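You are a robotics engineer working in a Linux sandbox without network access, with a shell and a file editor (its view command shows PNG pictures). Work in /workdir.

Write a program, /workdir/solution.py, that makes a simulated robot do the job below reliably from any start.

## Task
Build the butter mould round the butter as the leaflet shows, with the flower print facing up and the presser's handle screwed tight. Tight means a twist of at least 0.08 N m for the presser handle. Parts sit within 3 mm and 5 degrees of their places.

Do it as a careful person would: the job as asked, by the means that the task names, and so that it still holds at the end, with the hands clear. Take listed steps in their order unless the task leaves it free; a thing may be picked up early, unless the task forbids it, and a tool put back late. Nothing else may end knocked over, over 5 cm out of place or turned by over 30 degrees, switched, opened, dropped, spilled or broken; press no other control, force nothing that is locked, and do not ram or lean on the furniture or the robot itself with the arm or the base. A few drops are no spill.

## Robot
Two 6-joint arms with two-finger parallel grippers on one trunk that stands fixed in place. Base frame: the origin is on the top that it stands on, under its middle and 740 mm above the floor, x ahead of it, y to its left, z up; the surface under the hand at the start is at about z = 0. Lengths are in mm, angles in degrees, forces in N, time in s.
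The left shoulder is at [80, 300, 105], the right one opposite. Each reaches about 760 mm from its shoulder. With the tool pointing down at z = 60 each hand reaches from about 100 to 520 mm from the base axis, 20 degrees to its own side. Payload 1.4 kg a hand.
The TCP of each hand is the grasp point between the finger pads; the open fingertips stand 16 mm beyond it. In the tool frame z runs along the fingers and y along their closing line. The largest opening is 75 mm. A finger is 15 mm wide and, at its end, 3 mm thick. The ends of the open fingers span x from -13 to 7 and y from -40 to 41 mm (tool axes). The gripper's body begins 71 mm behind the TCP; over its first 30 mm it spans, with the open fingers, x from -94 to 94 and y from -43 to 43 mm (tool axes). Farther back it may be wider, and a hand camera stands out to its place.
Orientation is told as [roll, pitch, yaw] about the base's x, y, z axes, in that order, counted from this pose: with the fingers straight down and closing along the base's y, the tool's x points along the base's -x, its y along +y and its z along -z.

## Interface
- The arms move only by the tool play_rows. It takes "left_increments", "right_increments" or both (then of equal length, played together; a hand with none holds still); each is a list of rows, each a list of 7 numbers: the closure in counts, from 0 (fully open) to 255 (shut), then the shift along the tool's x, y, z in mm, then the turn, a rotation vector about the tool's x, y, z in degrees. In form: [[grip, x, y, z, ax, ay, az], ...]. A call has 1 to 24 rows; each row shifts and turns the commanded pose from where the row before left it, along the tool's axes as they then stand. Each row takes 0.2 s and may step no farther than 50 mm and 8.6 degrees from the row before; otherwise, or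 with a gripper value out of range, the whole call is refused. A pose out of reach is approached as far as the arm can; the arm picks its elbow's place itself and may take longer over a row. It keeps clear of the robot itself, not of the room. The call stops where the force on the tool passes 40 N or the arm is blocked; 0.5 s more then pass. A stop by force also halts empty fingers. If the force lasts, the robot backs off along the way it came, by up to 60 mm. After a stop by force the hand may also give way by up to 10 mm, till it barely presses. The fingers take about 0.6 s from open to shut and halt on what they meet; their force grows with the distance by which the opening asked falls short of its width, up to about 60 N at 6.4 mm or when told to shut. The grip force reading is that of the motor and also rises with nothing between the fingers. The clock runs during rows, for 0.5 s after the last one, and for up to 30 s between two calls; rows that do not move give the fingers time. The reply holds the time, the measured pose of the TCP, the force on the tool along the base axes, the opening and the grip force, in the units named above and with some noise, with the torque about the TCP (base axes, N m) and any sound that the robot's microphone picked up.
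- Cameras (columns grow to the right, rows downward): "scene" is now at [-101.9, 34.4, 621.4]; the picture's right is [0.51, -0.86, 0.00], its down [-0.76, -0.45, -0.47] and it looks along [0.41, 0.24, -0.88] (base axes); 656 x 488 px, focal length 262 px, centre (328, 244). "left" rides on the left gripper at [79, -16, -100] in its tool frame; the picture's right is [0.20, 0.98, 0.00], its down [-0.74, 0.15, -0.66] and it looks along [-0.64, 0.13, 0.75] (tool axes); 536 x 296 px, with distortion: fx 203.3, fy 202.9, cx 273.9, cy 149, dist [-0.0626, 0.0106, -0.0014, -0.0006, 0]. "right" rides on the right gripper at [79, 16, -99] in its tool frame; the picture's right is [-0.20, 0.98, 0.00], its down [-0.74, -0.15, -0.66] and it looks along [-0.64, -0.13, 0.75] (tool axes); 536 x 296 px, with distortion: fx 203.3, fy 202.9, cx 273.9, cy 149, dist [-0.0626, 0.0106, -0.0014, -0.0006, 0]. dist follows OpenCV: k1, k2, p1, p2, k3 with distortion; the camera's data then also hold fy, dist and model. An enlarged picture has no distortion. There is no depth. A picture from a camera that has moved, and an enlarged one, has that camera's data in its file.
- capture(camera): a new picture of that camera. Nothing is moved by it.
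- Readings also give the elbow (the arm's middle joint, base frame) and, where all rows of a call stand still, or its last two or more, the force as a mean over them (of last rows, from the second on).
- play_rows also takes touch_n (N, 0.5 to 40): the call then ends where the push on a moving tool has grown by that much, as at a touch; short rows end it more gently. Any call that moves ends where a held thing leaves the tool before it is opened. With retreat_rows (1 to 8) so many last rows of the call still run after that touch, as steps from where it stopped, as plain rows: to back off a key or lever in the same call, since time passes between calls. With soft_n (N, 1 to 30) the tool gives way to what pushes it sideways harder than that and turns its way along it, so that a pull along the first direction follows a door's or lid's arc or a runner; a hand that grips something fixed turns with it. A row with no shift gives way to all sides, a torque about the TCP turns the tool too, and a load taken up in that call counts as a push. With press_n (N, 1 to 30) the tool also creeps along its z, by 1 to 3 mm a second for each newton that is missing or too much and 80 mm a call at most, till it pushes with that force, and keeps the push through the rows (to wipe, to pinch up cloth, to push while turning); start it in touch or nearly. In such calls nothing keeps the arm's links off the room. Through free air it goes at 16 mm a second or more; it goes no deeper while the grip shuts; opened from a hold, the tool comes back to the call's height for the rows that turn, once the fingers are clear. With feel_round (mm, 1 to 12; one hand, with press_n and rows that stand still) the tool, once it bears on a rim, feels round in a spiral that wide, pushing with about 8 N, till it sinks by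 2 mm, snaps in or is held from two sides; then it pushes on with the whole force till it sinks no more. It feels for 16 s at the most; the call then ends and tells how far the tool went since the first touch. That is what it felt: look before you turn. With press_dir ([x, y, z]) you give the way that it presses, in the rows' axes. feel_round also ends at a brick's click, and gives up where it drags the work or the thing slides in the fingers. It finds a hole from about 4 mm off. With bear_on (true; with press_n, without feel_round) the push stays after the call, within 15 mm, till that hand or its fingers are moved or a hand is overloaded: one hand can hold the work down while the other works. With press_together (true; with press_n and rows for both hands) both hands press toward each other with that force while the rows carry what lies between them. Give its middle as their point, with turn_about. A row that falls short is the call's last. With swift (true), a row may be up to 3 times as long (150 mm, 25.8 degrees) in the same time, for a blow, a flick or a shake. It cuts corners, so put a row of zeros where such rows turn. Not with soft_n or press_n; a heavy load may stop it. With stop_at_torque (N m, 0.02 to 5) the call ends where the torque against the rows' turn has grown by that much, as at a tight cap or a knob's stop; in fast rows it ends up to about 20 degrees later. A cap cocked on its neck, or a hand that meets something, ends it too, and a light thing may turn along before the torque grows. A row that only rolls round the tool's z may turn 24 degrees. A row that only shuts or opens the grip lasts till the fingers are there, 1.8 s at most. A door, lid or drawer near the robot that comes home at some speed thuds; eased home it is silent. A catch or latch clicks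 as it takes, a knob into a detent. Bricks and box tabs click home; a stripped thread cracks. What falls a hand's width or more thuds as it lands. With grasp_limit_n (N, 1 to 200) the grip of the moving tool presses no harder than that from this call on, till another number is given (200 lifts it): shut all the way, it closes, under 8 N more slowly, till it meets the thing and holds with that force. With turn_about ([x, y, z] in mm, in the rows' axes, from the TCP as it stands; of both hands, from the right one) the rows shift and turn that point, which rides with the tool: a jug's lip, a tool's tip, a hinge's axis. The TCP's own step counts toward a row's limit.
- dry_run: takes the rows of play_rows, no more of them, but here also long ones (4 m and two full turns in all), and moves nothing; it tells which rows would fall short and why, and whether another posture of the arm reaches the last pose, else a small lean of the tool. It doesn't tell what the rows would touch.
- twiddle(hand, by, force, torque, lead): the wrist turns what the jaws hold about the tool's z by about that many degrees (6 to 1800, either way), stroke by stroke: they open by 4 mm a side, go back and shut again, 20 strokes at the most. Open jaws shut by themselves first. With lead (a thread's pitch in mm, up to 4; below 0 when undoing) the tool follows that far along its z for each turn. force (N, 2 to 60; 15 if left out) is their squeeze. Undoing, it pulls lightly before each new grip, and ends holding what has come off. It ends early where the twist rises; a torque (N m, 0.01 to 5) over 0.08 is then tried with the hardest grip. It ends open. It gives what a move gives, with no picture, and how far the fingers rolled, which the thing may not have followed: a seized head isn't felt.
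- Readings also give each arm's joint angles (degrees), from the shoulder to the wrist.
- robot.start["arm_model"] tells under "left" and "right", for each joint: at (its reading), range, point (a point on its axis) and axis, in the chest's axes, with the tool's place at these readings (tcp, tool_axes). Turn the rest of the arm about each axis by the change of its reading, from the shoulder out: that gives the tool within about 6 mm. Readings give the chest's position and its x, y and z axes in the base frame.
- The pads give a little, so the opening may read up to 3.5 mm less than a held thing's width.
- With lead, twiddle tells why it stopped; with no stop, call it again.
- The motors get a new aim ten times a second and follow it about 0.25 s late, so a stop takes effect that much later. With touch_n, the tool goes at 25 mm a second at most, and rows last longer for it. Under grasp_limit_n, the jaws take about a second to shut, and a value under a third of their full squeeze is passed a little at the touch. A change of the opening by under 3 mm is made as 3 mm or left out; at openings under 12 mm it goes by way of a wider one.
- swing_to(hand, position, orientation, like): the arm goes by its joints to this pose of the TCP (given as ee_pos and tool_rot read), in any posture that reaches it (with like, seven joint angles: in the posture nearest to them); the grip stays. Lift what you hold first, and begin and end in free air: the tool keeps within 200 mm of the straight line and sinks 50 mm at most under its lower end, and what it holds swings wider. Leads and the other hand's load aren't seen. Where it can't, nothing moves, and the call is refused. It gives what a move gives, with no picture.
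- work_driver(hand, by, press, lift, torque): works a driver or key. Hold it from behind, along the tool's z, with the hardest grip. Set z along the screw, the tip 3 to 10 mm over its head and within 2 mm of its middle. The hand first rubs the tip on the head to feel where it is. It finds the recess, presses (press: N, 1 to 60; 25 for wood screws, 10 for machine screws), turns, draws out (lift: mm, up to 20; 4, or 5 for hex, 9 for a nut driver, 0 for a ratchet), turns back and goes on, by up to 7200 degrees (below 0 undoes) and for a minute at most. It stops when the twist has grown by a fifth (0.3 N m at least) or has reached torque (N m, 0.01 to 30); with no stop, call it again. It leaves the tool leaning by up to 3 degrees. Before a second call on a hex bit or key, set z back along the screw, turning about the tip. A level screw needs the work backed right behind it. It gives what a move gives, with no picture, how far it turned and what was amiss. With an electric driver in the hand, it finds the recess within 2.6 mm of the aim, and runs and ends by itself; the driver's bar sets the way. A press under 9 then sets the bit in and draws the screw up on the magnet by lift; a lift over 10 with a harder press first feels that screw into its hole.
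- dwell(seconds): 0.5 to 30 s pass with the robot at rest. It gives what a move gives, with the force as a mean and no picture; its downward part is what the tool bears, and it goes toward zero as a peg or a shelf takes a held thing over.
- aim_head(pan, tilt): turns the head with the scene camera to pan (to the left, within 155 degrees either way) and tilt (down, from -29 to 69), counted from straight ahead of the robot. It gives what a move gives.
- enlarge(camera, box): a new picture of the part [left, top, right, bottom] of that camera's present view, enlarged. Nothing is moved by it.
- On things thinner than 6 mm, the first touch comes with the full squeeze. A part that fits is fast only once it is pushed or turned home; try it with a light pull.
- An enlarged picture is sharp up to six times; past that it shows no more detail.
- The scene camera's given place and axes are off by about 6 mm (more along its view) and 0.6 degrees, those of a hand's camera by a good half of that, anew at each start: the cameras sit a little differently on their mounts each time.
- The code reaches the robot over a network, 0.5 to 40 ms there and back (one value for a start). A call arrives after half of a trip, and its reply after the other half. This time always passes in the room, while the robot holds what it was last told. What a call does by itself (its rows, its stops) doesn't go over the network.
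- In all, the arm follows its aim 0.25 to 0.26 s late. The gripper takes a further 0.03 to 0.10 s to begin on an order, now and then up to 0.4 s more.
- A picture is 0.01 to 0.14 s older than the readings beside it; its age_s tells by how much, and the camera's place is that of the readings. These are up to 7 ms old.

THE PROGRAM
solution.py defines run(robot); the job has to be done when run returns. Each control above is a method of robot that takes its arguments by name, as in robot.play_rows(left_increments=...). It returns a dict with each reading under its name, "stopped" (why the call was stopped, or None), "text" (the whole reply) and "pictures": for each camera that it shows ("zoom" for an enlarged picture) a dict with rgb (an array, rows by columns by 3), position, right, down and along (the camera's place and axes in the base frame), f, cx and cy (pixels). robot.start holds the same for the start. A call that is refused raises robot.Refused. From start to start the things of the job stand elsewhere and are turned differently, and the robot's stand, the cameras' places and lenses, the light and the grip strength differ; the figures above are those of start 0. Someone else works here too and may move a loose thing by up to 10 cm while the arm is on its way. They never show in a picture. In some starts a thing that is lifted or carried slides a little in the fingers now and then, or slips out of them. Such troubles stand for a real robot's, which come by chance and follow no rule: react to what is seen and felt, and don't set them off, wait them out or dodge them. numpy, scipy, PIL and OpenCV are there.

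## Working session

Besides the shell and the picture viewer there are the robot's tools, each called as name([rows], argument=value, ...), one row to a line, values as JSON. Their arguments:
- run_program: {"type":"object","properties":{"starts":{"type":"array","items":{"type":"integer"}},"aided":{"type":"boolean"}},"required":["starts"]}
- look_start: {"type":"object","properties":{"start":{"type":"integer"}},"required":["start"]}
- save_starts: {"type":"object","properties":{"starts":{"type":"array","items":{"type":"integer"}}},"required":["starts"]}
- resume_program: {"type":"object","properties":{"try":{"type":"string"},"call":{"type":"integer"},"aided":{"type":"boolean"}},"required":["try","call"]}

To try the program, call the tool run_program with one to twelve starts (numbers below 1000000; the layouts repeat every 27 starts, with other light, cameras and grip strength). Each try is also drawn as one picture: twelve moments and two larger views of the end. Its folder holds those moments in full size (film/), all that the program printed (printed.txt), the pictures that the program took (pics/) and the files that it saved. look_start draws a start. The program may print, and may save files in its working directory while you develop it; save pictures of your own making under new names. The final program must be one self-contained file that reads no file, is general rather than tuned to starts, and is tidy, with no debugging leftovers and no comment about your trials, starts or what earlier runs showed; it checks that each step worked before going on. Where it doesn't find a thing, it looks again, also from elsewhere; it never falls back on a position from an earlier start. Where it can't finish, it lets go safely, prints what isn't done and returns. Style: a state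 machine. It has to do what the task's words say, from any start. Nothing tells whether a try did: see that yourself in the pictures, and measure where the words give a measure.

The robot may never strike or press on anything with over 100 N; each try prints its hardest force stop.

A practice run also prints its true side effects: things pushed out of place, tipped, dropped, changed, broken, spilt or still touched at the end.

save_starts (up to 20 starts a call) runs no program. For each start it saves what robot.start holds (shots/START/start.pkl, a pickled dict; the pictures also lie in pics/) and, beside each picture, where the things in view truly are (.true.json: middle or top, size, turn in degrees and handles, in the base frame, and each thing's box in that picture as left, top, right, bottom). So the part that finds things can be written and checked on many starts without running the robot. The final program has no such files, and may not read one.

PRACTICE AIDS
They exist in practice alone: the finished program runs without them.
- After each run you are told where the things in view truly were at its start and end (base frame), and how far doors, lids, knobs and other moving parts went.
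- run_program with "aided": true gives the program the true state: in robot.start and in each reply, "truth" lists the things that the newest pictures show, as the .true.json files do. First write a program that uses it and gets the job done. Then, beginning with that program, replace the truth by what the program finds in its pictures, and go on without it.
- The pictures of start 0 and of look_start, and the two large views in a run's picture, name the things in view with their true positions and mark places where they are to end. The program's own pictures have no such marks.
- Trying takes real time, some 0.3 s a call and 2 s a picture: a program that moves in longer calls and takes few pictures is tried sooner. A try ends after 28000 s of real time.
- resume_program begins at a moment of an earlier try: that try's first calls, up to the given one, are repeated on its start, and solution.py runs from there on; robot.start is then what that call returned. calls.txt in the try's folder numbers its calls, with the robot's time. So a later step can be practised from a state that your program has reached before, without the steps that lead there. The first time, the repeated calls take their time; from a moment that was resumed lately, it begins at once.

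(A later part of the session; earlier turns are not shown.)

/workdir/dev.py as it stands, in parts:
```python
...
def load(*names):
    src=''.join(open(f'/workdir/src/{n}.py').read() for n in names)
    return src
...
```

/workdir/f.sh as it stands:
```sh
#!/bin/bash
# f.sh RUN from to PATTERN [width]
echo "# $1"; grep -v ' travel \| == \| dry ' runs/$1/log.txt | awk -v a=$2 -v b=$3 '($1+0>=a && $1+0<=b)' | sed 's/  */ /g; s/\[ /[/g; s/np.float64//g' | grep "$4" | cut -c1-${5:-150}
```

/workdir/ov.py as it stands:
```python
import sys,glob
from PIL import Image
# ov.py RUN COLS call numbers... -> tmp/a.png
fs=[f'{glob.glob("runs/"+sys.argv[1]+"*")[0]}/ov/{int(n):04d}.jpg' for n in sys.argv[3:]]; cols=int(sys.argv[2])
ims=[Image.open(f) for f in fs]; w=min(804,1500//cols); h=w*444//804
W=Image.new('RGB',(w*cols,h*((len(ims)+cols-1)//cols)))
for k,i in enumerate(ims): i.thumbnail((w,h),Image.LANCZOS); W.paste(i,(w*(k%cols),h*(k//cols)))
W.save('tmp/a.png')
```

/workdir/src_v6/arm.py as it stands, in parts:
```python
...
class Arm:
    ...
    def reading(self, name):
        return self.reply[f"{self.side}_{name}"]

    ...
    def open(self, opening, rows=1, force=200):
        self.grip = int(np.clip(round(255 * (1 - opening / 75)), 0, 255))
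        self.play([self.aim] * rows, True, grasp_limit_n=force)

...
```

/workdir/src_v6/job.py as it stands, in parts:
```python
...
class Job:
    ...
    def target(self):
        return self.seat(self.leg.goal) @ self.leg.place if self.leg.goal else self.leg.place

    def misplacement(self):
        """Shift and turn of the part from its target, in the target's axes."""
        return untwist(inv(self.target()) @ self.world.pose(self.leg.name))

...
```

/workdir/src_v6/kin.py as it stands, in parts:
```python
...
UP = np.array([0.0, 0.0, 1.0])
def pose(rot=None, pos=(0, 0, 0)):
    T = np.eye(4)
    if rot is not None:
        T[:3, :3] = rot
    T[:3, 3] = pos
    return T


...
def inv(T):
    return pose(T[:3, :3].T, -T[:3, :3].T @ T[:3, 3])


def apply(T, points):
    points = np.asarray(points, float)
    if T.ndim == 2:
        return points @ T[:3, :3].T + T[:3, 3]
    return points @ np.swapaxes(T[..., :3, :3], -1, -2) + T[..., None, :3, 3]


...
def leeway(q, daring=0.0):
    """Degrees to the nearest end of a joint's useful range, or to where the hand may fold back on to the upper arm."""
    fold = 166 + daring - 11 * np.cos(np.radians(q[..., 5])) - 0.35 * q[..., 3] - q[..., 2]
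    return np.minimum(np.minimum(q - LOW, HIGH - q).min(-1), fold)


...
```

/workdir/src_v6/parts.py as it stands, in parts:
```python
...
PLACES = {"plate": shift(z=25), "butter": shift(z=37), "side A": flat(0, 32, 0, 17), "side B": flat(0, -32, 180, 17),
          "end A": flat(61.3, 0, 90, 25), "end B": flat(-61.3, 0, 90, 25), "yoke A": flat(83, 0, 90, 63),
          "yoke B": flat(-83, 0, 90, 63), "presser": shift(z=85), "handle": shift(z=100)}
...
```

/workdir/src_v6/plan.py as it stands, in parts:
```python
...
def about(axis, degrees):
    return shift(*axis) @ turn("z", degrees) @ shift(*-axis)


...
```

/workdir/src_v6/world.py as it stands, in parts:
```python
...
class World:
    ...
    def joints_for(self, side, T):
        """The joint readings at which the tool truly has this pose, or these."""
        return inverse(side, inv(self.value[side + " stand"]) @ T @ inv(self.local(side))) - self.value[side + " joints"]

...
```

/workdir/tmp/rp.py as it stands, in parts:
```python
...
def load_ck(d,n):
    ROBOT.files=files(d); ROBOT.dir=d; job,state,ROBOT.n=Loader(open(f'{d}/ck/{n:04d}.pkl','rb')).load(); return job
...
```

```bash
cd /workdir; ./f.sh 040_start62 700 930 "LEG\|stroke\|regrip" 200; ./f.sh 040_start62 880 930 "TRUTH\|note . butter" 200;  grep "LEG presser" runs/040*/log.txt | cut -c6-120
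```

```text
# 040_start62
 732 864 stroke 9.41 90 [8 9 1 6 7 11 10 1 9] [-8.3, 1.1, -2.1] 16.30 [0.77 -1.45 8.73]
 739 872 ERR regrip handle [0.65 -0.26 -0.26] tilt 0.29 0
 739 872 regrip 9.14 lean 25.00 130.60 False [-0.47 -1.02 85.1 0.18 0.07 -0.71]
 756 892 stroke 9.33 130 [6 9 11 9 10 8 7 9 12 7 3 5 6] [-7.0, 0.8, 0.4] 16.70 [-0.89 -0.45 5.97]
 763 900 ERR regrip handle [0.74 -0.52 -0.37] tilt 0.27 0
 763 900 regrip 8.04 lean 25.00 130.62 False [-1.31 -0.29 85.09 0.12 0.05 -1.77]
 780 920 stroke 7.93 130 [9 8 10 10 -1 3 7 9 5 7 7 5 7] [6.3, -0.9, 4.7] 15.90 [1.88 -0.2 6.33]
 787 928 ERR regrip handle [0.08 -0.41 -0.33] tilt 0.53 0
 787 928 regrip 7.07 lean 25.00 131.62 False [0.77 -0.46 85.1 0.12 0.22 -1.56]
 804 948 stroke 6.50 130 [7 13 7 4 9 9 9 9 3 8 8 7 8] [-5.9, 0.5, 0.1] 15.20 [-0.82 0.94 4.94]
 811 956 ERR regrip handle [0.95 -0.41 -0.6 ] tilt 0.33 0
 811 956 regrip 5.80 lean 25.00 131.71 False [-1.2 -0.23 85.1 0.12 0.06 -1.73]
 828 976 stroke 5.80 130 [8 1 12 10 8 5 7 3 10 4 10 11 7] [-8.3, 0.4, 0.4] 15.60 [-0.22 0.35 4.11]
 835 984 ERR regrip handle [0.4 -0.42 -0.65] tilt 0.35 0
 835 984 regrip 4.75 lean 25.00 131.86 False [-0.81 -0.33 85.1 0.13 0.09 -1.79]
 852 1005 stroke 4.75 130 [7 9 5 5 10 18 9 9 5 8 2 5 10] [-7.3, 0.0, 0.1] 15.90 [-0.9 0.13 2.58]
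 859 1012 ERR regrip handle [0.69 -0.36 -0.64] tilt 0.12 0
 859 1012 regrip 3.75 lean 25.00 131.85 False [-1.24 -0.14 85.11 0.12 0.03 -1.77]
 876 1033 stroke 4.47 130 [11 12 8 6 9 10 7 9 9 11 7 9 5] [-3.8, -1.1, 0.3] 15.60 [-0.24 0.37 2.63]
 883 1041 ERR regrip handle [0.68 0.07 -0.69] tilt 0.30 0
 883 1041 regrip 2.73 lean 25.00 131.75 False [-0.44 0.2 85.09 0.12 0.09 -1.42]
 901 1062 stroke 2.31 140 [9 8 8 8 10 6 7 4 10 7 6 6 4 6] [-15.0, 1.9, -4.9] 15.40 [14.59 -4.24 4.87]
 908 1071 ERR regrip handle [0.27 0.07 0.55] tilt 0.29 0
 908 1071 regrip 0.71 lean 25.00 151.04 False [2.37 -2.04 86.35 0.01 -0.55 -0.04]
 920 1088 stroke -2.31 80 [6 7 7 10 10 12 22 28] [-1.1, -0.2, 0.5] 15.40 [-0.05 -0.58 -2.61]
 926 1093 ERR regrip handle [-0.08 0.12 -2.34] tilt 0.49 0
 926 1093 regrip -0.94 lean 25.00 78.49 True [-1.05 -0.24 85.09 -0.05 0.04 -1.87]
# 040_start62
 883 1041 note l butter 0.00 0.00 0 0.00 [0. 0. 0. 0. 0. 0.] False
 885 1047 TRUTH yoke(409,165,87 y-175 t0) yoke(574,179,87 y5 t0)
 886 1048 TRUTH handle(491,172,132 y129 t1)
 887 1049 TRUTH presser(492,172,103 y4 t0) handle(492,172,132 y129 t0)
 888 1050 TRUTH side(494,140,58 y-175 t1) presser(491,170,103 y4 t1) handle(491,170,132 y118 t1)
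 889 1051 TRUTH presser(491,171,103 y3 t1) handle(491,171,132 y109 t1)
 890 1052 TRUTH presser(490,171,103 y3 t1) handle(490,171,132 y99 t1)
 891 1053 TRUTH handle(490,171,132 y89 t1)
 892 1054 TRUTH handle(490,171,132 y79 t1)
 893 1055 TRUTH handle(490,171,132 y69 t1)
 894 1056 TRUTH end(430,167,62 y-175 t0) presser(490,171,106 y3 t1) handle(490,171,134 y59 t1)
 895 1057 TRUTH end(430,167,62 y-176 t0) presser(490,172,103 y3 t1) handle(490,171,131 y49 t1)
 896 1058 TRUTH presser(490,171,103 y3 t0) handle(490,171,131 y39 t0)
 897 1059 TRUTH presser(490,172,103 y3 t0) handle(490,172,131 y29 t0)
 898 1060 TRUTH handle(490,172,131 y19 t1)
 899 1061 TRUTH side(489,205,58 y5 t0) yoke(408,165,87 y-175 t0) end(430,167,62 y-175 t0) handle(490,172,131 y9 t0)
 900 1062 TRUTH side(489,204,58 y5 t0) yoke(409,165,87 y-175 t0) handle(490,172,131 y-1 t0)
 901 1062 TRUTH butter(497,169,64 y-175 t0) side(497,202,76 y6 t11) end(561,176,68 y-175 t11) yoke(424,162,120 y-175 t11) side(503,138,76 y-174 t11) end(435,165,63 y-175 t10) yoke(586,178,89 y5 t10) p
 902 1063 TRUTH butter(498,169,64 y-175 t0) side(498,202,78 y6 t13) end(562,176,69 y-175 t12) yoke(426,161,125 y-175 t12) side(504,138,78 y-174 t13) end(435,165,63 y-175 t13) yoke(588,177,89 y5 t12) p
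 903 1064 TRUTH butter(496,170,64 y-175 t0) side(489,204,58 y5 t1) end(554,177,62 y-175 t0) yoke(410,164,87 y-175 t0) side(495,139,58 y-175 t2) end(431,166,62 y-175 t0) yoke(574,178,87 y5 t0) presser(
 904 1070 TRUTH side(489,204,58 y5 t0) side(495,140,58 y-175 t1) yoke(574,179,87 y5 t0) presser(494,170,103 y5 t0) handle(494,170,130 y-9 t0)
 908 1071 note l butter 0.00 0.00 0 0.00 [0. 0. 0. 0. 0. 0.] False
 910 1078 TRUTH side(489,204,58 y5 t1) side(495,139,58 y-175 t2) yoke(574,178,87 y5 t0) presser(495,169,103 y5 t1) handle(495,169,131 y-10 t1)
 911 1079 TRUTH side(489,204,58 y5 t0) side(495,140,58 y-175 t1) yoke(574,179,87 y5 t0) presser(493,170,102 y5 t0) handle(493,170,130 y-11 t0)
 912 1080 TRUTH yoke(410,165,87 y-175 t0) presser(491,171,103 y5 t0) handle(491,171,130 y-11 t0)
 913 1081 TRUTH yoke(410,164,87 y-175 t0) presser(491,170,103 y4 t1) handle(491,170,130 y-21 t1)
 914 1082 TRUTH handle(491,170,130 y-31 t1)
 915 1083 TRUTH handle(491,170,130 y-41 t1)
 916 1084 TRUTH handle(490,170,130 y-51 t1)
 917 1085 TRUTH side(495,139,58 y-175 t1) presser(491,171,103 y4 t1) handle(491,170,130 y-60 t1)
 918 1086 TRUTH presser(491,171,103 y3 t0) handle(491,171,130 y-70 t0)
 919 1087 TRUTH side(495,140,58 y-175 t1) handle(491,171,130 y-80 t0)
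 920 1088 TRUTH side(489,205,58 y5 t0) yoke(410,165,87 y-175 t0) end(430,167,62 y-175 t0) presser(491,172,103 y3 t0) handle(491,172,130 y-87 t0)
 926 1093 note l butter 0.00 0.00 0 0.00 [0. 0. 0. 0. 0. 0.] False
040_start50/log.txt: 536   566 LEG presser left presser lean 20.00 [-3.42  0.   22.26] 0.58 [398.05 182.25  87.81] 
040_start52/log.txt: 572   621 LEG presser right presser lean 10.00 [-1.74  0.   21.89] 0.25 [ 296.08 -240.6    87.
040_start54/log.txt: 974  1161 LEG presser left presser lean 10.00 [-1.74  0.   21.89] 0.20 [441.42 384.72  88.24] 
040_start57/log.txt: 527   580 LEG presser right presser lean 20.00 [38.58  0.   22.26] 2.37 [389.87 -44.47  87.91]
040_start57/log.txt: 550   616 LEG presser right presser lean 15.00 [-2.59  0.   22.14] 0.61 [389.63 -44.75  87.88]
040_start58/log.txt: 533   657 LEG presser right presser lean 30.00 [-5.    0.   22.11] 0.57 [300.23 -52.34  87.76]
040_start62/log.txt: 605   700 LEG presser left presser lean 25.00 [-4.23  0.   22.25] 1.08 [495.19 186.78  87.94] 
040_start69/log.txt: 423   430 LEG presser right presser lean 10.00 [-1.74  0.   21.89] 0.36 [267.95 -73.72  88.04]
040_start74/log.txt: 508   558 LEG presser right presser lean -10.00 [ 1.74  0.   21.8 ] 0.66 [ 425.69 -223.6    87
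040_start77/log.txt: 519   541 LEG presser left presser lean 20.00 [-3.42  0.   22.26] 0.69 [401.09 190.4   87.75] 
040_start79/log.txt: 470   516 LEG presser right presser lean 10.00 [-1.74  0.   21.89] 0.26 [ 281.34 -237.21   87.
040_start80/log.txt: 415   416 LEG presser left presser lean -20.00 [ 3.42  0.   22.09] 0.66 [344.64 278.48  87.74]
040_start85/log.txt: 433   519 LEG presser right presser lean 30.00 [-5.    0.   22.11] 0.65 [292.72 -48.69  87.83]
```

```bash
cd /workdir; cat src/kin.py; ls runs/040_start62; grep -n "^ *\(899\|900\|901\|902\)\b" runs/040_start62/calls.txt | cut -c1-600; ls runs/040_start62/ck | tail -8
```

```text
import numpy as np
from scipy.spatial.transform import Rotation

UP = np.array([0.0, 0.0, 1.0])


def pose(rot=None, pos=(0, 0, 0)):
    T = np.eye(4)
    if rot is not None:
        T[:3, :3] = rot
    T[:3, 3] = pos
    return T


def shift(x=0.0, y=0.0, z=0.0):
    return pose(None, (x, y, z))


def turn(axis, degrees):
    c, s = np.cos(np.radians(degrees)), np.sin(np.radians(degrees))
    i, j = {"x": (1, 2), "y": (2, 0), "z": (0, 1)}[axis]
    T = np.zeros(np.shape(degrees) + (4, 4)) + np.eye(4)
    T[..., i, i], T[..., i, j], T[..., j, i], T[..., j, j] = c, -s, s, c
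    return T


def flat(x, y, yaw, z=0.0):
    return shift(x, y, z) @ turn("z", yaw)


def inv(T):
    return pose(T[:3, :3].T, -T[:3, :3].T @ T[:3, 3])


def apply(T, points):
    points = np.asarray(points, float)
    if T.ndim == 2:
        return points @ T[:3, :3].T + T[:3, 3]
    return points @ np.swapaxes(T[..., :3, :3], -1, -2) + T[..., None, :3, 3]


def rotvec(T):
    return np.degrees(Rotation.from_matrix(T[:3, :3]).as_rotvec())


def twist(v):
    return pose(Rotation.from_rotvec(np.radians(v[3:6])).as_matrix(), v[:3])


def untwist(T):
    return np.r_[T[:3, 3], rotvec(T)]


def yaw_of(T):
    return np.degrees(np.arctan2(T[1, 0], T[0, 0]))


def wrap(angle, period=360.0):
    return (angle + period / 2) % period - period / 2


def blend(A, B, t):
    return A @ twist(untwist(inv(A) @ B) * t)


DOWN = turn("y", 180)
MOUNT = {"left": np.array([60.0, 300.0, 105.0]), "right": np.array([60.0, -300.0, 105.0])}
MAST = turn("y", -15)
SHOULDER, UPPER, FORE, BEND, LINK = 20.0, 264.0, 252.24, 13.76, 74.0
CRANK = np.array([44.0, 0.0, 166.3])
LOW = np.array([-140.0, -88.0, 22.0, -88.0, -80.0, -118.0])
HIGH = np.array([140.0, 118.0, 165.0, 88.0, 80.0, 118.0])


def frames(side, q):
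    """Frames of upper arm, forearm, wrist link and tool, for one or many sets of joint angles."""
    q = np.moveaxis(np.asarray(q, float), -1, 0)
    upper = pose(None, MOUNT[side]) @ turn("z", q[0]) @ shift(SHOULDER) @ turn("y", q[1])
    fore = upper @ shift(z=UPPER) @ turn("y", q[2] - BEND)
    link = fore @ shift(z=FORE) @ turn("y", q[3] + BEND)
    tool = link @ shift(z=LINK) @ turn("x", -q[4]) @ turn("z", q[5]) @ shift(*CRANK)
    return upper, fore, link, tool


def forward(side, q):
    return frames(side, q)[-1]


def inverse(side, T):
    """Joint angles for one or many tool poses; beyond the arm's length the elbow comes out past its stop."""
    R = T[..., :3, :3]
    w = T[..., :3, 3] - R @ CRANK - MOUNT[side]
    heading = np.arctan2(w[..., 1], w[..., 0])
    R = turn("z", -np.degrees(heading))[..., :3, :3] @ R
    swing = np.arcsin(np.clip(R[..., 1, 2], -1, 1))
    pitch = np.arctan2(R[..., 0, 2], R[..., 2, 2]) % (2 * np.pi)
    r = np.hypot(w[..., 0], w[..., 1]) - SHOULDER - LINK * np.sin(pitch)
    z = w[..., 2] - LINK * np.cos(pitch)
    c = np.clip((r * r + z * z - UPPER ** 2 - FORE ** 2) / (2 * UPPER * FORE), -1, 1)
    elbow = np.arccos(c)
    lift = np.arctan2(r, z) - np.arctan2(FORE * np.sin(elbow), UPPER + FORE * c)
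    normal = R[..., 0, :] * np.cos(pitch)[..., None] - R[..., 2, :] * np.sin(pitch)[..., None]
    roll = np.arctan2(-normal[..., 1], normal[..., 0])
    q = np.degrees(np.stack([heading, lift, elbow, pitch - lift - elbow, swing, roll], -1))
    return q + [0, 0, BEND, -BEND, 0, 0]


def leeway(q, daring=0.0):
    """Degrees to the nearest end of a joint's useful range, or to where the hand may fold back on to the upper arm."""
    fold = 166 + daring - 11 * np.cos(np.radians(q[..., 5])) - 0.35 * q[..., 3] - q[..., 2]
    return np.minimum(np.minimum(q - LOW, HIGH - q).min(-1), fold)


def tool_pose(reply, side):
    rot = Rotation.from_euler("xyz", reply[side + "_tool_rot"], degrees=True).as_matrix()
    return pose(rot @ DOWN[:3, :3], reply[side + "_ee_pos"])
calls.txt
ck
film
film.png
log.txt
ov
pics
printed.txt
solution.py
899:899 1060.7 s play_rows
900:900 1061.6 s play_rows
901:901 1062.5 s play_rows
902:902 1063.2 s play_rows
0854.pkl
0861.pkl
0878.pkl
0885.pkl
0903.pkl
0910.pkl
0922.pkl
0927.pkl
```

```bash
cd /workdir; sed -n 1,40p tmp/rp.py
```

```text
# replay watches: rp.py KINDS RUNGLOB...   (env PATCH = python code applied after loading)
import os,sys,glob,json,re as _re
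os.chdir('/workdir'); SRC=''.join(open(f'src/{n}.py').read() for n in 'head kin shape vision find parts arm world rummage eyes plan job'.split())
for a,b in json.loads(os.environ.get('SUB','[]')): assert a in SRC,a; SRC=SRC.replace(a,b)
os.makedirs('/tmp/rp',exist_ok=True); H=open('src/harness.py').read(); os.chdir('/tmp/rp'); exec(SRC+H); os.chdir('/workdir')
from PIL import Image
def pic(f):
    d=json.load(open(f[:-4]+'.json')); d['rgb']=np.array(Image.open(f).convert('RGB')); return d
class Fake:
    n=0;t=0;dir=None
    class Refused(Exception): pass
    def capture(s,camera): s.n+=1; return {'pictures':{camera:pic(s.files[s.n])}}
    def enlarge(s,camera,box): s.n+=1; return {'pictures':{'zoom':pic(s.files[s.n])}}
def files(d):
    ns=[int(l.split()[0]) for l in open(d+'/calls.txt') if 'capture' in l or 'enlarge' in l]
    fs=[f for f in sorted(glob.glob(d+'/pics/*.png'),key=lambda f:int(f.split('/')[-1].split('_')[0]))]
    return dict(zip(ns[::-1],fs[::-1]))
ROBOT=Fake(); VERB=int(os.environ.get('V',0)); OUT=[]
def trace(*a):
    if a[0]=='  ERR': OUT.append(a[3])
    if VERB: print(ROBOT.n,*[f"{x:.2f}" if isinstance(x,(float,np.floating)) else x for x in a])
draw_=show
def show(job,v,label,num=None):
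    if VERB and isinstance(v,list):
        os.chdir('/tmp/rp'); [draw_(job,x,label,ROBOT.n-len(v)+1+k) for k,x in enumerate(v)]; os.chdir('/workdir')
    if isinstance(v,list): compare(job,label)
def known(log,n):
    KNOWN.clear()
    for l in log:
        if ' TRUTH ' in l and int(l.split()[0])<=n:
            now=[(m[0],*map(int,m[1:])) for m in _re.findall(r"(\w+)\((-?\d+),(-?\d+),(-?\d+) y(-?\d+) t(\d+)\)",l)]
            KNOWN[:]=[t for t in KNOWN if t[0] in('side','end','yoke') or t[0] not in [x[0] for x in now]]+now
def tryw(job):
    try: job.watch()
    except Setback as e: print("setback",ROBOT.dir,ROBOT.n,e)
def load_ck(d,n):
    ROBOT.files=files(d); ROBOT.dir=d; job,state,ROBOT.n=Loader(open(f'{d}/ck/{n:04d}.pkl','rb')).load(); return job
if __name__=='__main__':
  for kind in sys.argv[1].split(','):
    E=[]
```

```bash
cd /workdir; cat > tmp/c1.py <<'E'
exec(open('/workdir/tmp/rp.py').read().split("if __name__")[0])
job=load_ck('runs/040_start62',885); self=job
world, arm, side = self.world, self.arm, self.leg.side
height, axis = self.misplacement()[2], apply(world.pose("base"), PLACES["handle"][:3, 3])
tool = pose(self.target()[:3, :3], axis + (height + (-2.5 if height > 8 else 0.5)) * UP) @ inv(world.value["handle"])
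for a in range(0,151,10):
    q=world.joints_for(side, about(axis, -a) @ tool); print(a,q,leeway(q))
job=load_ck('runs/040_start62',903); print(job.arm.q, job.arm.aim, job.arm.reading('joint angles'), job.arm.lag.T)
import pickle; s=pickle.load(open('shots/0/start.pkl','rb')); print([j['range'] for j in s['arm_model']['left']['joints']] if 'joints' in s['arm_model']['left'] else s['arm_model']['left'])
E
python3 tmp/c1.py
```

```text
0 [-21.02  33.46  55.91  76.51  22.76 -63.2 ] 11.492538514573965
10 [-20.63  30.27  61.18  70.42  20.37 -52.34] 17.58143539236937
20 [-20.1   27.69  65.39  65.35  17.29 -41.72] 22.654871279809356
30 [-19.46  25.68  68.63  61.33  13.63 -31.36] 26.665832317331798
40 [-18.72  24.23  70.96  58.42   9.51 -21.24] 29.583130651443625
50 [-17.91  23.33  72.41  56.61   5.08 -11.3 ] 31.392049563323667
60 [-17.06  22.96  72.99  55.91   0.48  -1.46] 32.08756548107773
70 [-16.2   23.13  72.72  56.33  -4.14   8.38] 31.667941489872106
80 [-15.37  23.84  71.58  57.87  -8.62  18.31] 30.13208418543553
90 [-14.59  25.09  69.57  60.52 -12.83  28.42] 27.481752249941266
100 [-13.89  26.9   66.65  64.27 -16.61  38.78] 23.72810902800819
110 [-13.31  29.29  62.78  69.1  -19.83  49.41] 18.90003746087426
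120 [-12.85  32.27  57.88  74.95 -22.37  60.31] 13.047899891517517
130 [-12.52  35.91  51.83  81.77 -24.14  71.4 ] 6.229021643530828
140 [-12.34  40.34  44.29  89.56 -25.09  82.58] -1.5605925283997664
150 [-12.3   46.04  34.21  98.68 -25.19  93.69] -10.681917584785324
[-12.65  39.77  45.18  84.53 -25.02  79.83] [-12.65  39.47  45.42  84.89 -24.64  80.61] [12.6, 39.8, 0.0, 45.1, 84.6, 64.9, -79.9] [[-0.09  0.06 -0.16 -0.13  0.22 -0.  ]
 [ 0.18  0.76  0.35  0.32  0.53  0.61]]
{'at': [0.43, 25.51, 0.0, 78.75, 76.77, 89.58, 0.63], 'range': [[-148.0, 173.0], [-88.0, 118.0], [0.0, 0.0], [2.0, 175.0], [-88.0, 88.0], [2.0, 178.0], [-118.0, 118.0]], 'point': [[60.0, 300.0, -40.9], [80.0, 299.8, 0.0], [80.0, 299.8, 0.0], [193.7, 299.0, 238.3], [445.9, 297.1, 236.1], [484.1, 296.8, 161.4], [443.9, 296.9, 126.8]], 'axis': [[0.0, 0.0, -1.0], [0.0074, 1.0, 0.0], [0.0, 0.0, 0.0], [0.0074, 1.0, 0.0], [0.0074, 1.0, 0.0], [0.9998, -0.0074, -0.018], [0.0181, 0.0071, 0.9998]], 'slides': [False, False, False, False, False, False, False], 'tcp': [397.6, 295.8, -3.4], 'tool_axes': [[-0.9998, -0.0036, 0.0181], [-0.0038, 1.0, -0.0071], [-0.0181, -0.0071, -0.9998]]}
```

```bash
cd /workdir; ./f.sh 040_start85 560 600 "LEG\|pushed\|stroke\|regrip\|TRUTH" 210; cat > tmp/c2.py <<'E'
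import sys,re,glob,numpy as np
for d in sorted(glob.glob(f'/workdir/runs/{sys.argv[1]}*')):
    base=None; out=[]; m=np.zeros(4); st=''
    for l in open(d+'/log.txt'):
        w=l.split()
        if len(w)>3 and w[2]=='==': st=w[3]
        if ' TRUTH ' in l:
            for t in re.findall(r"(\w+)\((-?\d+),(-?\d+),(-?\d+) y(-?\d+) t(\d+)\)",l):
                v=list(map(int,t[1:]))
                if t[0]=='base': base=v
                if t[0]=='presser' and st in('screw','regrip'):
                    a=np.radians(base[3]); dx,dy=v[0]-base[0],v[1]-base[1]
                    m[:3]=np.maximum(m[:3],np.abs([dx*np.cos(a)+dy*np.sin(a),-dx*np.sin(a)+dy*np.cos(a),v[2]-103]))
                if t[0]=='side' and st in('screw','regrip'): m[3]=max(m[3],v[4])
        if ' regrip ' in l and 'lean' in l: out.append('%d%d%d%d'%tuple(np.minimum(m.round(),9))); m=np.zeros(4)
    print(d.split('start')[-1],*out)
E
python3 tmp/c2.py 040
```

```text
# 040_start85
 563 677 TRUTH handle(300,-51,150 y61 t1)
 567 681 TRUTH handle(301,-50,146 y61 t1)
 568 682 TRUTH handle(301,-50,147 y61 t1)
 572 687 TRUTH handle(301,-50,146 y61 t0)
 573 688 TRUTH handle(302,-50,146 y61 t0)
 574 688 TRUTH handle(301,-50,146 y61 t0)
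 578 694 TRUTH presser(301,-51,102 y-79 t0) handle(301,-51,139 y61 t0)
 578 694 pushed 0 [0.38 -0.52 9.89 -0.28 -0.16 0.08] [1.7, 3.1, 1.9]
 579 695 TRUTH side(332,-45,58 y-79 t0) handle(301,-51,138 y61 t0)
 581 697 TRUTH butter(302,-50,64 y-79 t0) side(268,-58,58 y101 t1) presser(300,-51,102 y-81 t0) handle(300,-51,138 y51 t0)
 582 698 TRUTH handle(299,-51,138 y41 t0)
 583 699 TRUTH handle(300,-51,138 y31 t0)
 584 700 TRUTH handle(300,-51,138 y22 t0)
 585 701 TRUTH handle(300,-51,138 y12 t0)
 586 702 TRUTH yoke(284,29,87 y-79 t0) presser(299,-51,102 y-81 t0) handle(299,-51,138 y2 t0)
 587 703 TRUTH presser(299,-51,102 y-80 t0) handle(299,-51,138 y-9 t0)
 588 704 TRUTH side(268,-58,58 y101 t0) side(332,-45,58 y-79 t1) yoke(284,30,87 y-79 t0) presser(300,-51,102 y-81 t0) handle(300,-51,138 y-18 t0)
 589 704 TRUTH butter(303,-50,64 y-79 t0) side(271,-57,58 y101 t3) end(314,-111,63 y-79 t2) yoke(319,-133,88 y-79 t0) side(334,-45,58 y-79 t3) end(290,10,63 y-79 t1) yoke(287,30,88 y-79 t0) presser(305,-48,102 
 589 704 stroke 9.89 90 [7 5 4 4 4 5 4 2 4] [-6.9, -7.9, -1.5] 17.60 [6.06 3.23 8.22]
 590 705 TRUTH end(290,10,63 y-79 t2)
 591 706 TRUTH side(269,-58,58 y101 t0) end(313,-112,62 y-79 t0) yoke(316,-133,87 y-79 t0) side(332,-45,58 y-79 t1) end(289,9,62 y-79 t0) yoke(284,30,87 y-79 t0) presser(301,-49,103 y-79 t0) handle(301,-49,138 
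 595 711 ERR regrip handle [-0.23 -0.47 -0.38] tilt 0.65 0
 595 711 regrip 9.05 lean 0.00 115.16 False [2.18 -1.8 85.07 0.07 0.11 0.17]
 597 718 TRUTH presser(300,-49,103 y-79 t0) handle(300,-49,138 y-27 t0)
 598 719 TRUTH presser(299,-51,102 y-79 t0) handle(299,-51,138 y-27 t0)
 599 720 TRUTH side(332,-45,58 y-79 t0) presser(299,-52,102 y-79 t0) handle(299,-52,138 y-27 t0)
 600 721 TRUTH butter(302,-50,64 y-79 t0) side(268,-58,58 y101 t1) yoke(316,-134,87 y-79 t0) yoke(283,29,87 y-79 t0) presser(298,-52,102 y-79 t0) handle(298,-52,138 y-36 t0)
50 1111 3211 3121 1111 1131 2241 2221 2211
52 2110 3311 3211 2221 2111 2222 2111 2101
54
57 1111 2202 2202 2102 1101 2102 2102 2111
58 1211 1212 1211 1212 2310 2301 1201 2211
62 1212 2112 2111 2102 2111 3111 3110 9549 3312
69 1111 1111 2101 2101 2111 2111 2101 2101 2201
74 1321 1311 0011 1111 1111 1121 1131 2101 2111
77 2111 2111 2210 2222 2302 2322 2312 3302
79 1111 2111 1101 2202 1102 1102 2201 2101
80 2111 1211 2101 2111 1212 2211 1111 2321 1301
85 3613 3211 3310 3311 2211 3300 3311 2211 2111
```

```bash
cd /workdir; ./f.sh 040_start54 0 1100 "LEG\|SETBACK\|SOUND" 130
```

```text
# 040_start54
 24 28 LEG plate left plate lean -5.00 [-20.13 0. 18.96] 4.65 [428.89 382.39 28. ] 50
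 27 40 LEG plate right None lean 0.00 [-0. 0. 18.5] 9.94 [255. -135. 0.] 50
 32 59 LEG plate right None lean 0.00 [-0. 0. 18.5] 7.09 [255. -135. 0.] 50
 62 85 LEG plate left plate lean 10.00 [-1.74 0. 19.39] 0.57 [429.04 378.67 28.03] 50
 115 146 LEG butter left butter lean 5.00 [-0.87 0. 32.51] 0.21 [430.99 379.89 40.01] 47
 162 186 SETBACK the butter does not sit right
 177 196 LEG butter left butter lean 20.00 [-3.42 0. 33.26] 0.36 [430.7 380.25 40.01] 47
 215 231 LEG side 2 left side A lean 10.00 [-73.26 -0. 72.89] 0.23 [426.2 348.44 20.01] 12
 261 278 LEG side 1 left None lean 5.00 [-74.13 -0. 72.51] 3.94 [390. 585. 0.] 12
 292 312 LEG side 1 left side B lean 5.00 [-75.87 0. 72.51] 0.26 [435.54 412.17 20.12] 12
 342 375 LEG end 1 left end A lean 15.00 [-2.59 0. 78.64] 0.49 [369.85 389.2 28.15] 11.40
 403 453 SETBACK the end 1 is not where it was put
 436 511 LEG side 1 left side B lean 10.00 [-76.74 0. 72.89] 0.60 [434.78 411.41 20.17] 12
 457 540 LEG side 2 right None lean -75.00 [95.25 -13.14 81.09] 9.93 [210. -135. 0.] 9.50
 471 572 SETBACK the right arm has no clear way
 472 573 LEG side 2 right None lean -73.91 [95.25 -21.12 75.45] 12.50 [274. -302.91 6. ] 9.50
 493 597 LEG side 2 left None lean -55.00 [95.25 -12.83 83.24] 7.73 [435. 585. 0.] 9.50
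 529 652 LEG side 2 left side A lean 10.00 [76.74 -0. 72.89] 0.19 [425.37 348.14 20.27] 12
 571 695 LEG end 2 left end A lean -10.00 [1.74 0. 78.3 ] 0.58 [369.35 389.06 28.28] 11.40
 613 738 LEG end 1 left None lean -50.00 [0. -12.93 50.43] 7.26 [435. 585. 0.] 58.00
 616 746 SETBACK the end 1 is gone
 637 770 LEG end 1 left None lean 80.00 [0. -13.3 25.74] 10.64 [418. 659.44 5.7 ] 58.00
 667 804 LEG end 1 left None lean 55.00 [0. -13.05 61.74] 5.78 [435. 630. 0.] 58.00
 698 836 LEG end 1 left end B lean -25.00 [4.23 0. 78.54] 0.97 [490.41 370.61 28.22] 11.40
 743 895 SETBACK the end 1 does not sit right
 757 907 LEG side 2 left side A lean 10.00 [89.74 -0. 68.89] 1.78 [425.19 348.19 20.2 ] 12
 779 939 LEG side 1 left side B lean 10.00 [-89.74 0. 68.89] 2.06 [434.89 411.36 20.17] 12
 800 966 LEG side 2 left side A lean 10.00 [89.74 -0. 68.89] 2.01 [425.34 348.16 20.21] 12
 821 991 LEG yoke 2 left yoke A lean 10.00 [-1.74 0. 46.89] 0.26 [348.12 392.75 66.22] 14
 889 1058 LEG yoke 1 left yoke B lean -20.00 [3.42 0. 47.09] 4.19 [512.09 367.19 66.17] 14
 974 1161 LEG presser left presser lean 10.00 [-1.74 0. 21.89] 0.20 [441.42 384.72 88.24] 50
1020 1242 SETBACK the presser does not sit right
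1038 1273 SETBACK the presser is not to be found
1057 1301 SETBACK the end 1 is not to be found
1075 1327 SETBACK the presser is not to be found
```

```bash
cd /workdir; ./f.sh 040_start54 365 404 "LEG\|grasp\|pushed\|watch \[\|relaxed\|opened\|TRUTH\|CHECK" 190
```

```text
# 040_start54
 369 406 watch [-0.34 1.45 73.95 0.66 0.15 -0.02] in hand [-1.12 0.3 1.09 0.67 -0.4 0.09]
 375 412 watch [-0.4 1.63 73.86 0.69 0.06 0.08] in hand [-1.13 0.33 1.18 0.67 -0.25 0.08]
 376 416 TRUTH end(372,380,136 y-9 t1)
 377 417 TRUTH side(418,340,62 y171 t2) end(371,380,136 y-8 t1)
 380 417 watch [-0.13 1.4 73.56 0.58 -0.14 0.65] in hand [-1.06 0.34 1.13 0.65 0.02 0.08]
 381 421 TRUTH end(371,380,136 y-9 t2)
 382 422 TRUTH end(371,380,135 y-9 t3)
 386 423 watch [-0.22 1.29 73.22 0.43 -0.23 0.26] in hand [-0.93 0.35 1.15 0.66 0.41 0.07]
 387 429 TRUTH side(417,331,62 y171 t15) end(368,373,124 y-9 t21)
 387 429 pushed 0 [-4.2 0.88 62.29 0.71 0.99 -0.02] [1.0, 1.3, 4.4]
 388 431 TRUTH side(437,410,58 y-9 t13) side(416,325,61 y172 t25) end(371,380,75 y-8 t39)
 391 431 watch [-17.47 2.08 10.51 1.36 4.94 1.34] in hand [-0.94 0.35 1.23 0.66 0.42 0.06]
 392 440 TRUTH side(437,409,58 y-9 t12) side(412,277,22 y171 t116) end(370,375,72 y-8 t41)
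 392 440 relaxed [3.2 -0.44 -1.99]
 394 442 TRUTH end(370,377,72 y-9 t44)
 394 442 opened [4.06 -4.52 -5.62] 14.70
 396 444 TRUTH end(363,378,72 y-20 t44)
 403 453 CHECK end 1 False [-0.68 -0.12 -0.01 0.66 0. -0.18]
```

```bash
cd /workdir; ./f.sh 040_start54 225 262 "LEG\|grasp\|pushed\|watch \[\|relaxed\|opened\|TRUTH\|CHECK\|ERR\|  off" 170;  ./f.sh 040_start54 330 370 "  off\|TRUTH\|MISHAP" 170
```

```text
# 040_start54
 225 242 TRUTH side(182,492,66 y-122 t0)
 226 248 TRUTH side(416,318,98 y170 t1)
 228 249 TRUTH side(418,334,81 y170 t0)
 231 249 ERR watch side [-8.41 0.04 0.37] tilt 0.76 0
 231 249 watch [-0.91 6.75 23.38 0.2 -0.68 -0.24] in hand [-1.01 0.06 0.17 0.15 0.28 0.05]
 232 251 TRUTH side(419,340,73 y171 t0)
 235 251 ERR watch side [-6.37 0.02 0.68] tilt 0.17 0
 235 251 watch [0.69 0.46 15.68 -0.08 -0.09 -0.09] in hand [-1.01 0.07 0.09 0.13 0.27 0.02]
 236 253 TRUTH side(419,341,69 y171 t0)
 237 254 TRUTH side(420,341,69 y171 t0)
 240 254 ERR watch side [-5.98 0.12 0.99] tilt 0.14 0
 240 254 watch [0.2 -0.6 11.99 -0.11 -0.01 -0.08] in hand [-0.98 0.07 0.02 0.13 0.25 0.01]
 241 257 TRUTH side(419,341,65 y171 t1)
 241 257 pushed 0 [0.24 0.2 5.65 -0.21 0.53 0.1 ] [4.3, -1.1, 3.4]
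 244 257 ERR watch side [-6.69 0.47 -0.95] tilt 0.46 1
 244 257 watch [0.17 -0.18 6.05 -0.24 0.44 0.12] in hand [-1.06 0.12 -0.02 0.12 0.32 -0. ]
 245 264 TRUTH butter(429,372,64 y-10 t0) side(421,341,66 y171 t0)
 246 265 TRUTH side(419,341,64 y171 t1)
 246 265 pushed 1.00 [-0.8 0.68 3.09 0.03 0.25 0.15] [1.3, 0.1, 1.8]
 249 265 ERR watch side [-6.37 0.67 0.52] tilt 2.00 1
 249 265 watch [2.07 0.06 6.54 -0.17 -1.94 0.02] in hand [-0.93 0.12 -0.18 -0.07 2.49 0.14]
 250 268 TRUTH side(419,341,63 y171 t2)
 250 268 relaxed [0.92 -0.01 0.12]
 252 271 TRUTH side(418,341,62 y171 t2)
 252 271 opened [1.09 0.11 0.27] 15.70
 257 273 ERR check side [-8.83 -0.23 -3.95] tilt 0.39 2
 261 278 ERR check side [-8.84 -0.4 -3.96] tilt 0.60 2
 261 278 CHECK side 2 True [-0.69 -0.34 0.05 0.6 -0. -0.35]
 261 278 LEG side 1 left None lean 5.00 [-74.13 -0. 72.51] 3.94 [390. 585. 0.] 12
# 040_start54
 332 365 TRUTH side(436,402,61 y-9 t0)
 333 366 TRUTH side(436,402,58 y-9 t0)
 351 388 TRUTH end(167,554,42 y-32 t1)
 352 389 TRUTH end(167,554,63 y-32 t1)
 353 393 TRUTH end(380,389,168 y-8 t3)
 355 394 TRUTH end(364,380,142 y-9 t2)
 359 398 TRUTH end(369,380,139 y-9 t1)
 360 399 TRUTH end(372,380,136 y-9 t1)
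 364 403 TRUTH end(371,380,136 y-9 t1)
```

```bash
cd /workdir; ls runs/040_start54/ov | sed -n '/021[5-9]\|022\|023\|025\|026[01]/p' | tr '\n' ' '; ./f.sh 040_start54 0 232 "side 2\|side(\|base(\|note . base" 150 | tail -32; python3 ov.py 040_start54 2 220 221 238 239 259 261
```

```text
0215.jpg 0218.jpg 0220.jpg 0221.jpg 0227.jpg 0229.jpg 0230.jpg 0231.jpg 0233.jpg 0234.jpg 0235.jpg 0238.jpg 0239.jpg 0255.jpg 0256.jpg 0257.jpg 0259.jpg 0260.jpg 0261.jpg  191 215 note l base 0.92 0.91 77 1.10 [-0.84 0.17 0.56 0.05 0.08 0. ] True
 195 216 note l base 0.90 0.90 69 4.10 [-0.2 0.31 -1.16 0.06 0.11 0. ] True
 195 216 note l base 0.91 0.91 62 0.99 [0.04 0.12 -0.34 0. -0.1 -0.05] True
 195 216 note s base 0.80 0.69 254 0.06 [-0.04 0.02 0. -0.01 -0.01 -0.01] True
 199 219 note l base 0.90 0.90 70 4.07 [-0.07 -0.85 -0.18 -0.03 0.03 -0.07] True
 199 219 note l base 0.92 0.92 79 0.12 [-0.03 -0.03 -0.07 -0.01 0.01 0.03] True
 199 219 note s base 0.81 0.70 254 0.37 [-0.03 0.14 -0.01 -0.01 -0.01 0.01] True
 205 223 note l base 0.91 0.91 76 0.97 [-0.04 0.56 -0.09 0.05 0.04 0.02] True
 205 223 note l base 0.93 0.93 79 0.08 [0. 0.03 -0.02 -0.03 0. 0.02] True
 205 223 note s base 0.80 0.69 258 0.37 [-0.12 -0.09 0.03 0. -0.02 -0.01] True
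 211 228 note l base 0.85 0.81 63 0.31 [0.01 -0.31 0.26 -0.02 0.02 0.04] True
 211 228 note l base 0.88 0.72 136 0.27 [0.19 0.02 0.03 0. -0.01 0.09] True
 211 228 note s base 0.80 0.66 275 0.14 [0.02 0.08 -0.02 -0. -0.01 -0.01] True
 215 231 note l base 0.78 0.52 53 0.55 [0.08 0.69 -0.2 0.09 -0.01 -0.02] True
 215 231 note l base 0.83 0.57 92 0.61 [0.26 0.01 -0.4 0.01 -0.03 0. ] True
 215 231 note s base 0.79 0.62 286 0.41 [-0.14 -0.07 0.02 0. -0.02 -0.02] True
 215 231 LEG side 2 left side A lean 10.00 [-73.26 -0. 72.89] 0.23 [426.2 348.44 20.01] 12
 221 237 note l side 2 0.87 0.80 49 1.38 [-0.79 0.23 0.66 0.03 0.01 -0.03] True
 221 237 note l side 2 0.86 0.84 95 1.38 [-0.48 0.16 0.31 0.07 0.01 0.02] True
 221 237 no mishap side 2 [0.82] [-0.27 0.09 0. 0.07 0.01 -0. ]
 225 242 TRUTH side(182,492,66 y-122 t0)
 226 248 TRUTH side(416,318,98 y170 t1)
 227 248 note l base 0.51 0.06 89 7.27 [-0.06 -3.62 0.35 -0.39 0.06 0.19] True
 228 249 TRUTH side(418,334,81 y170 t0)
 231 249 note l base 0.57 0.13 55 2.31 [-0.09 -0.89 -0.26 0. 0.07 0.12] True
 231 249 note l base 0.62 0.10 94 2.00 [-0.1 -0.21 -0.4 0.09 0.09 0.19] True
 231 249 note s base 0.83 0.82 157 1.15 [0.13 0.22 -0.04 -0.02 -0.01 -0.04] True
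 231 249 note l side 2 0.82 0.68 55 0.24 [0.71 -0.01 1. 0.1 -0.6 -0.07] True
 231 249 note l side 2 0.85 0.61 93 0.34 [-0.13 0.06 0.27 0.01 -0.05 0.05] True
 231 249 note s side 2 0.56 0.11 135 1.06 [-0.29 0.01 -0.65 -0.07 -0. -0.11] True
 231 249 no mishap side 2 [0.59] [0.17 0.02 0.82 0.14 -0.61 -0.07]
 232 251 TRUTH side(419,340,73 y171 t0)
```

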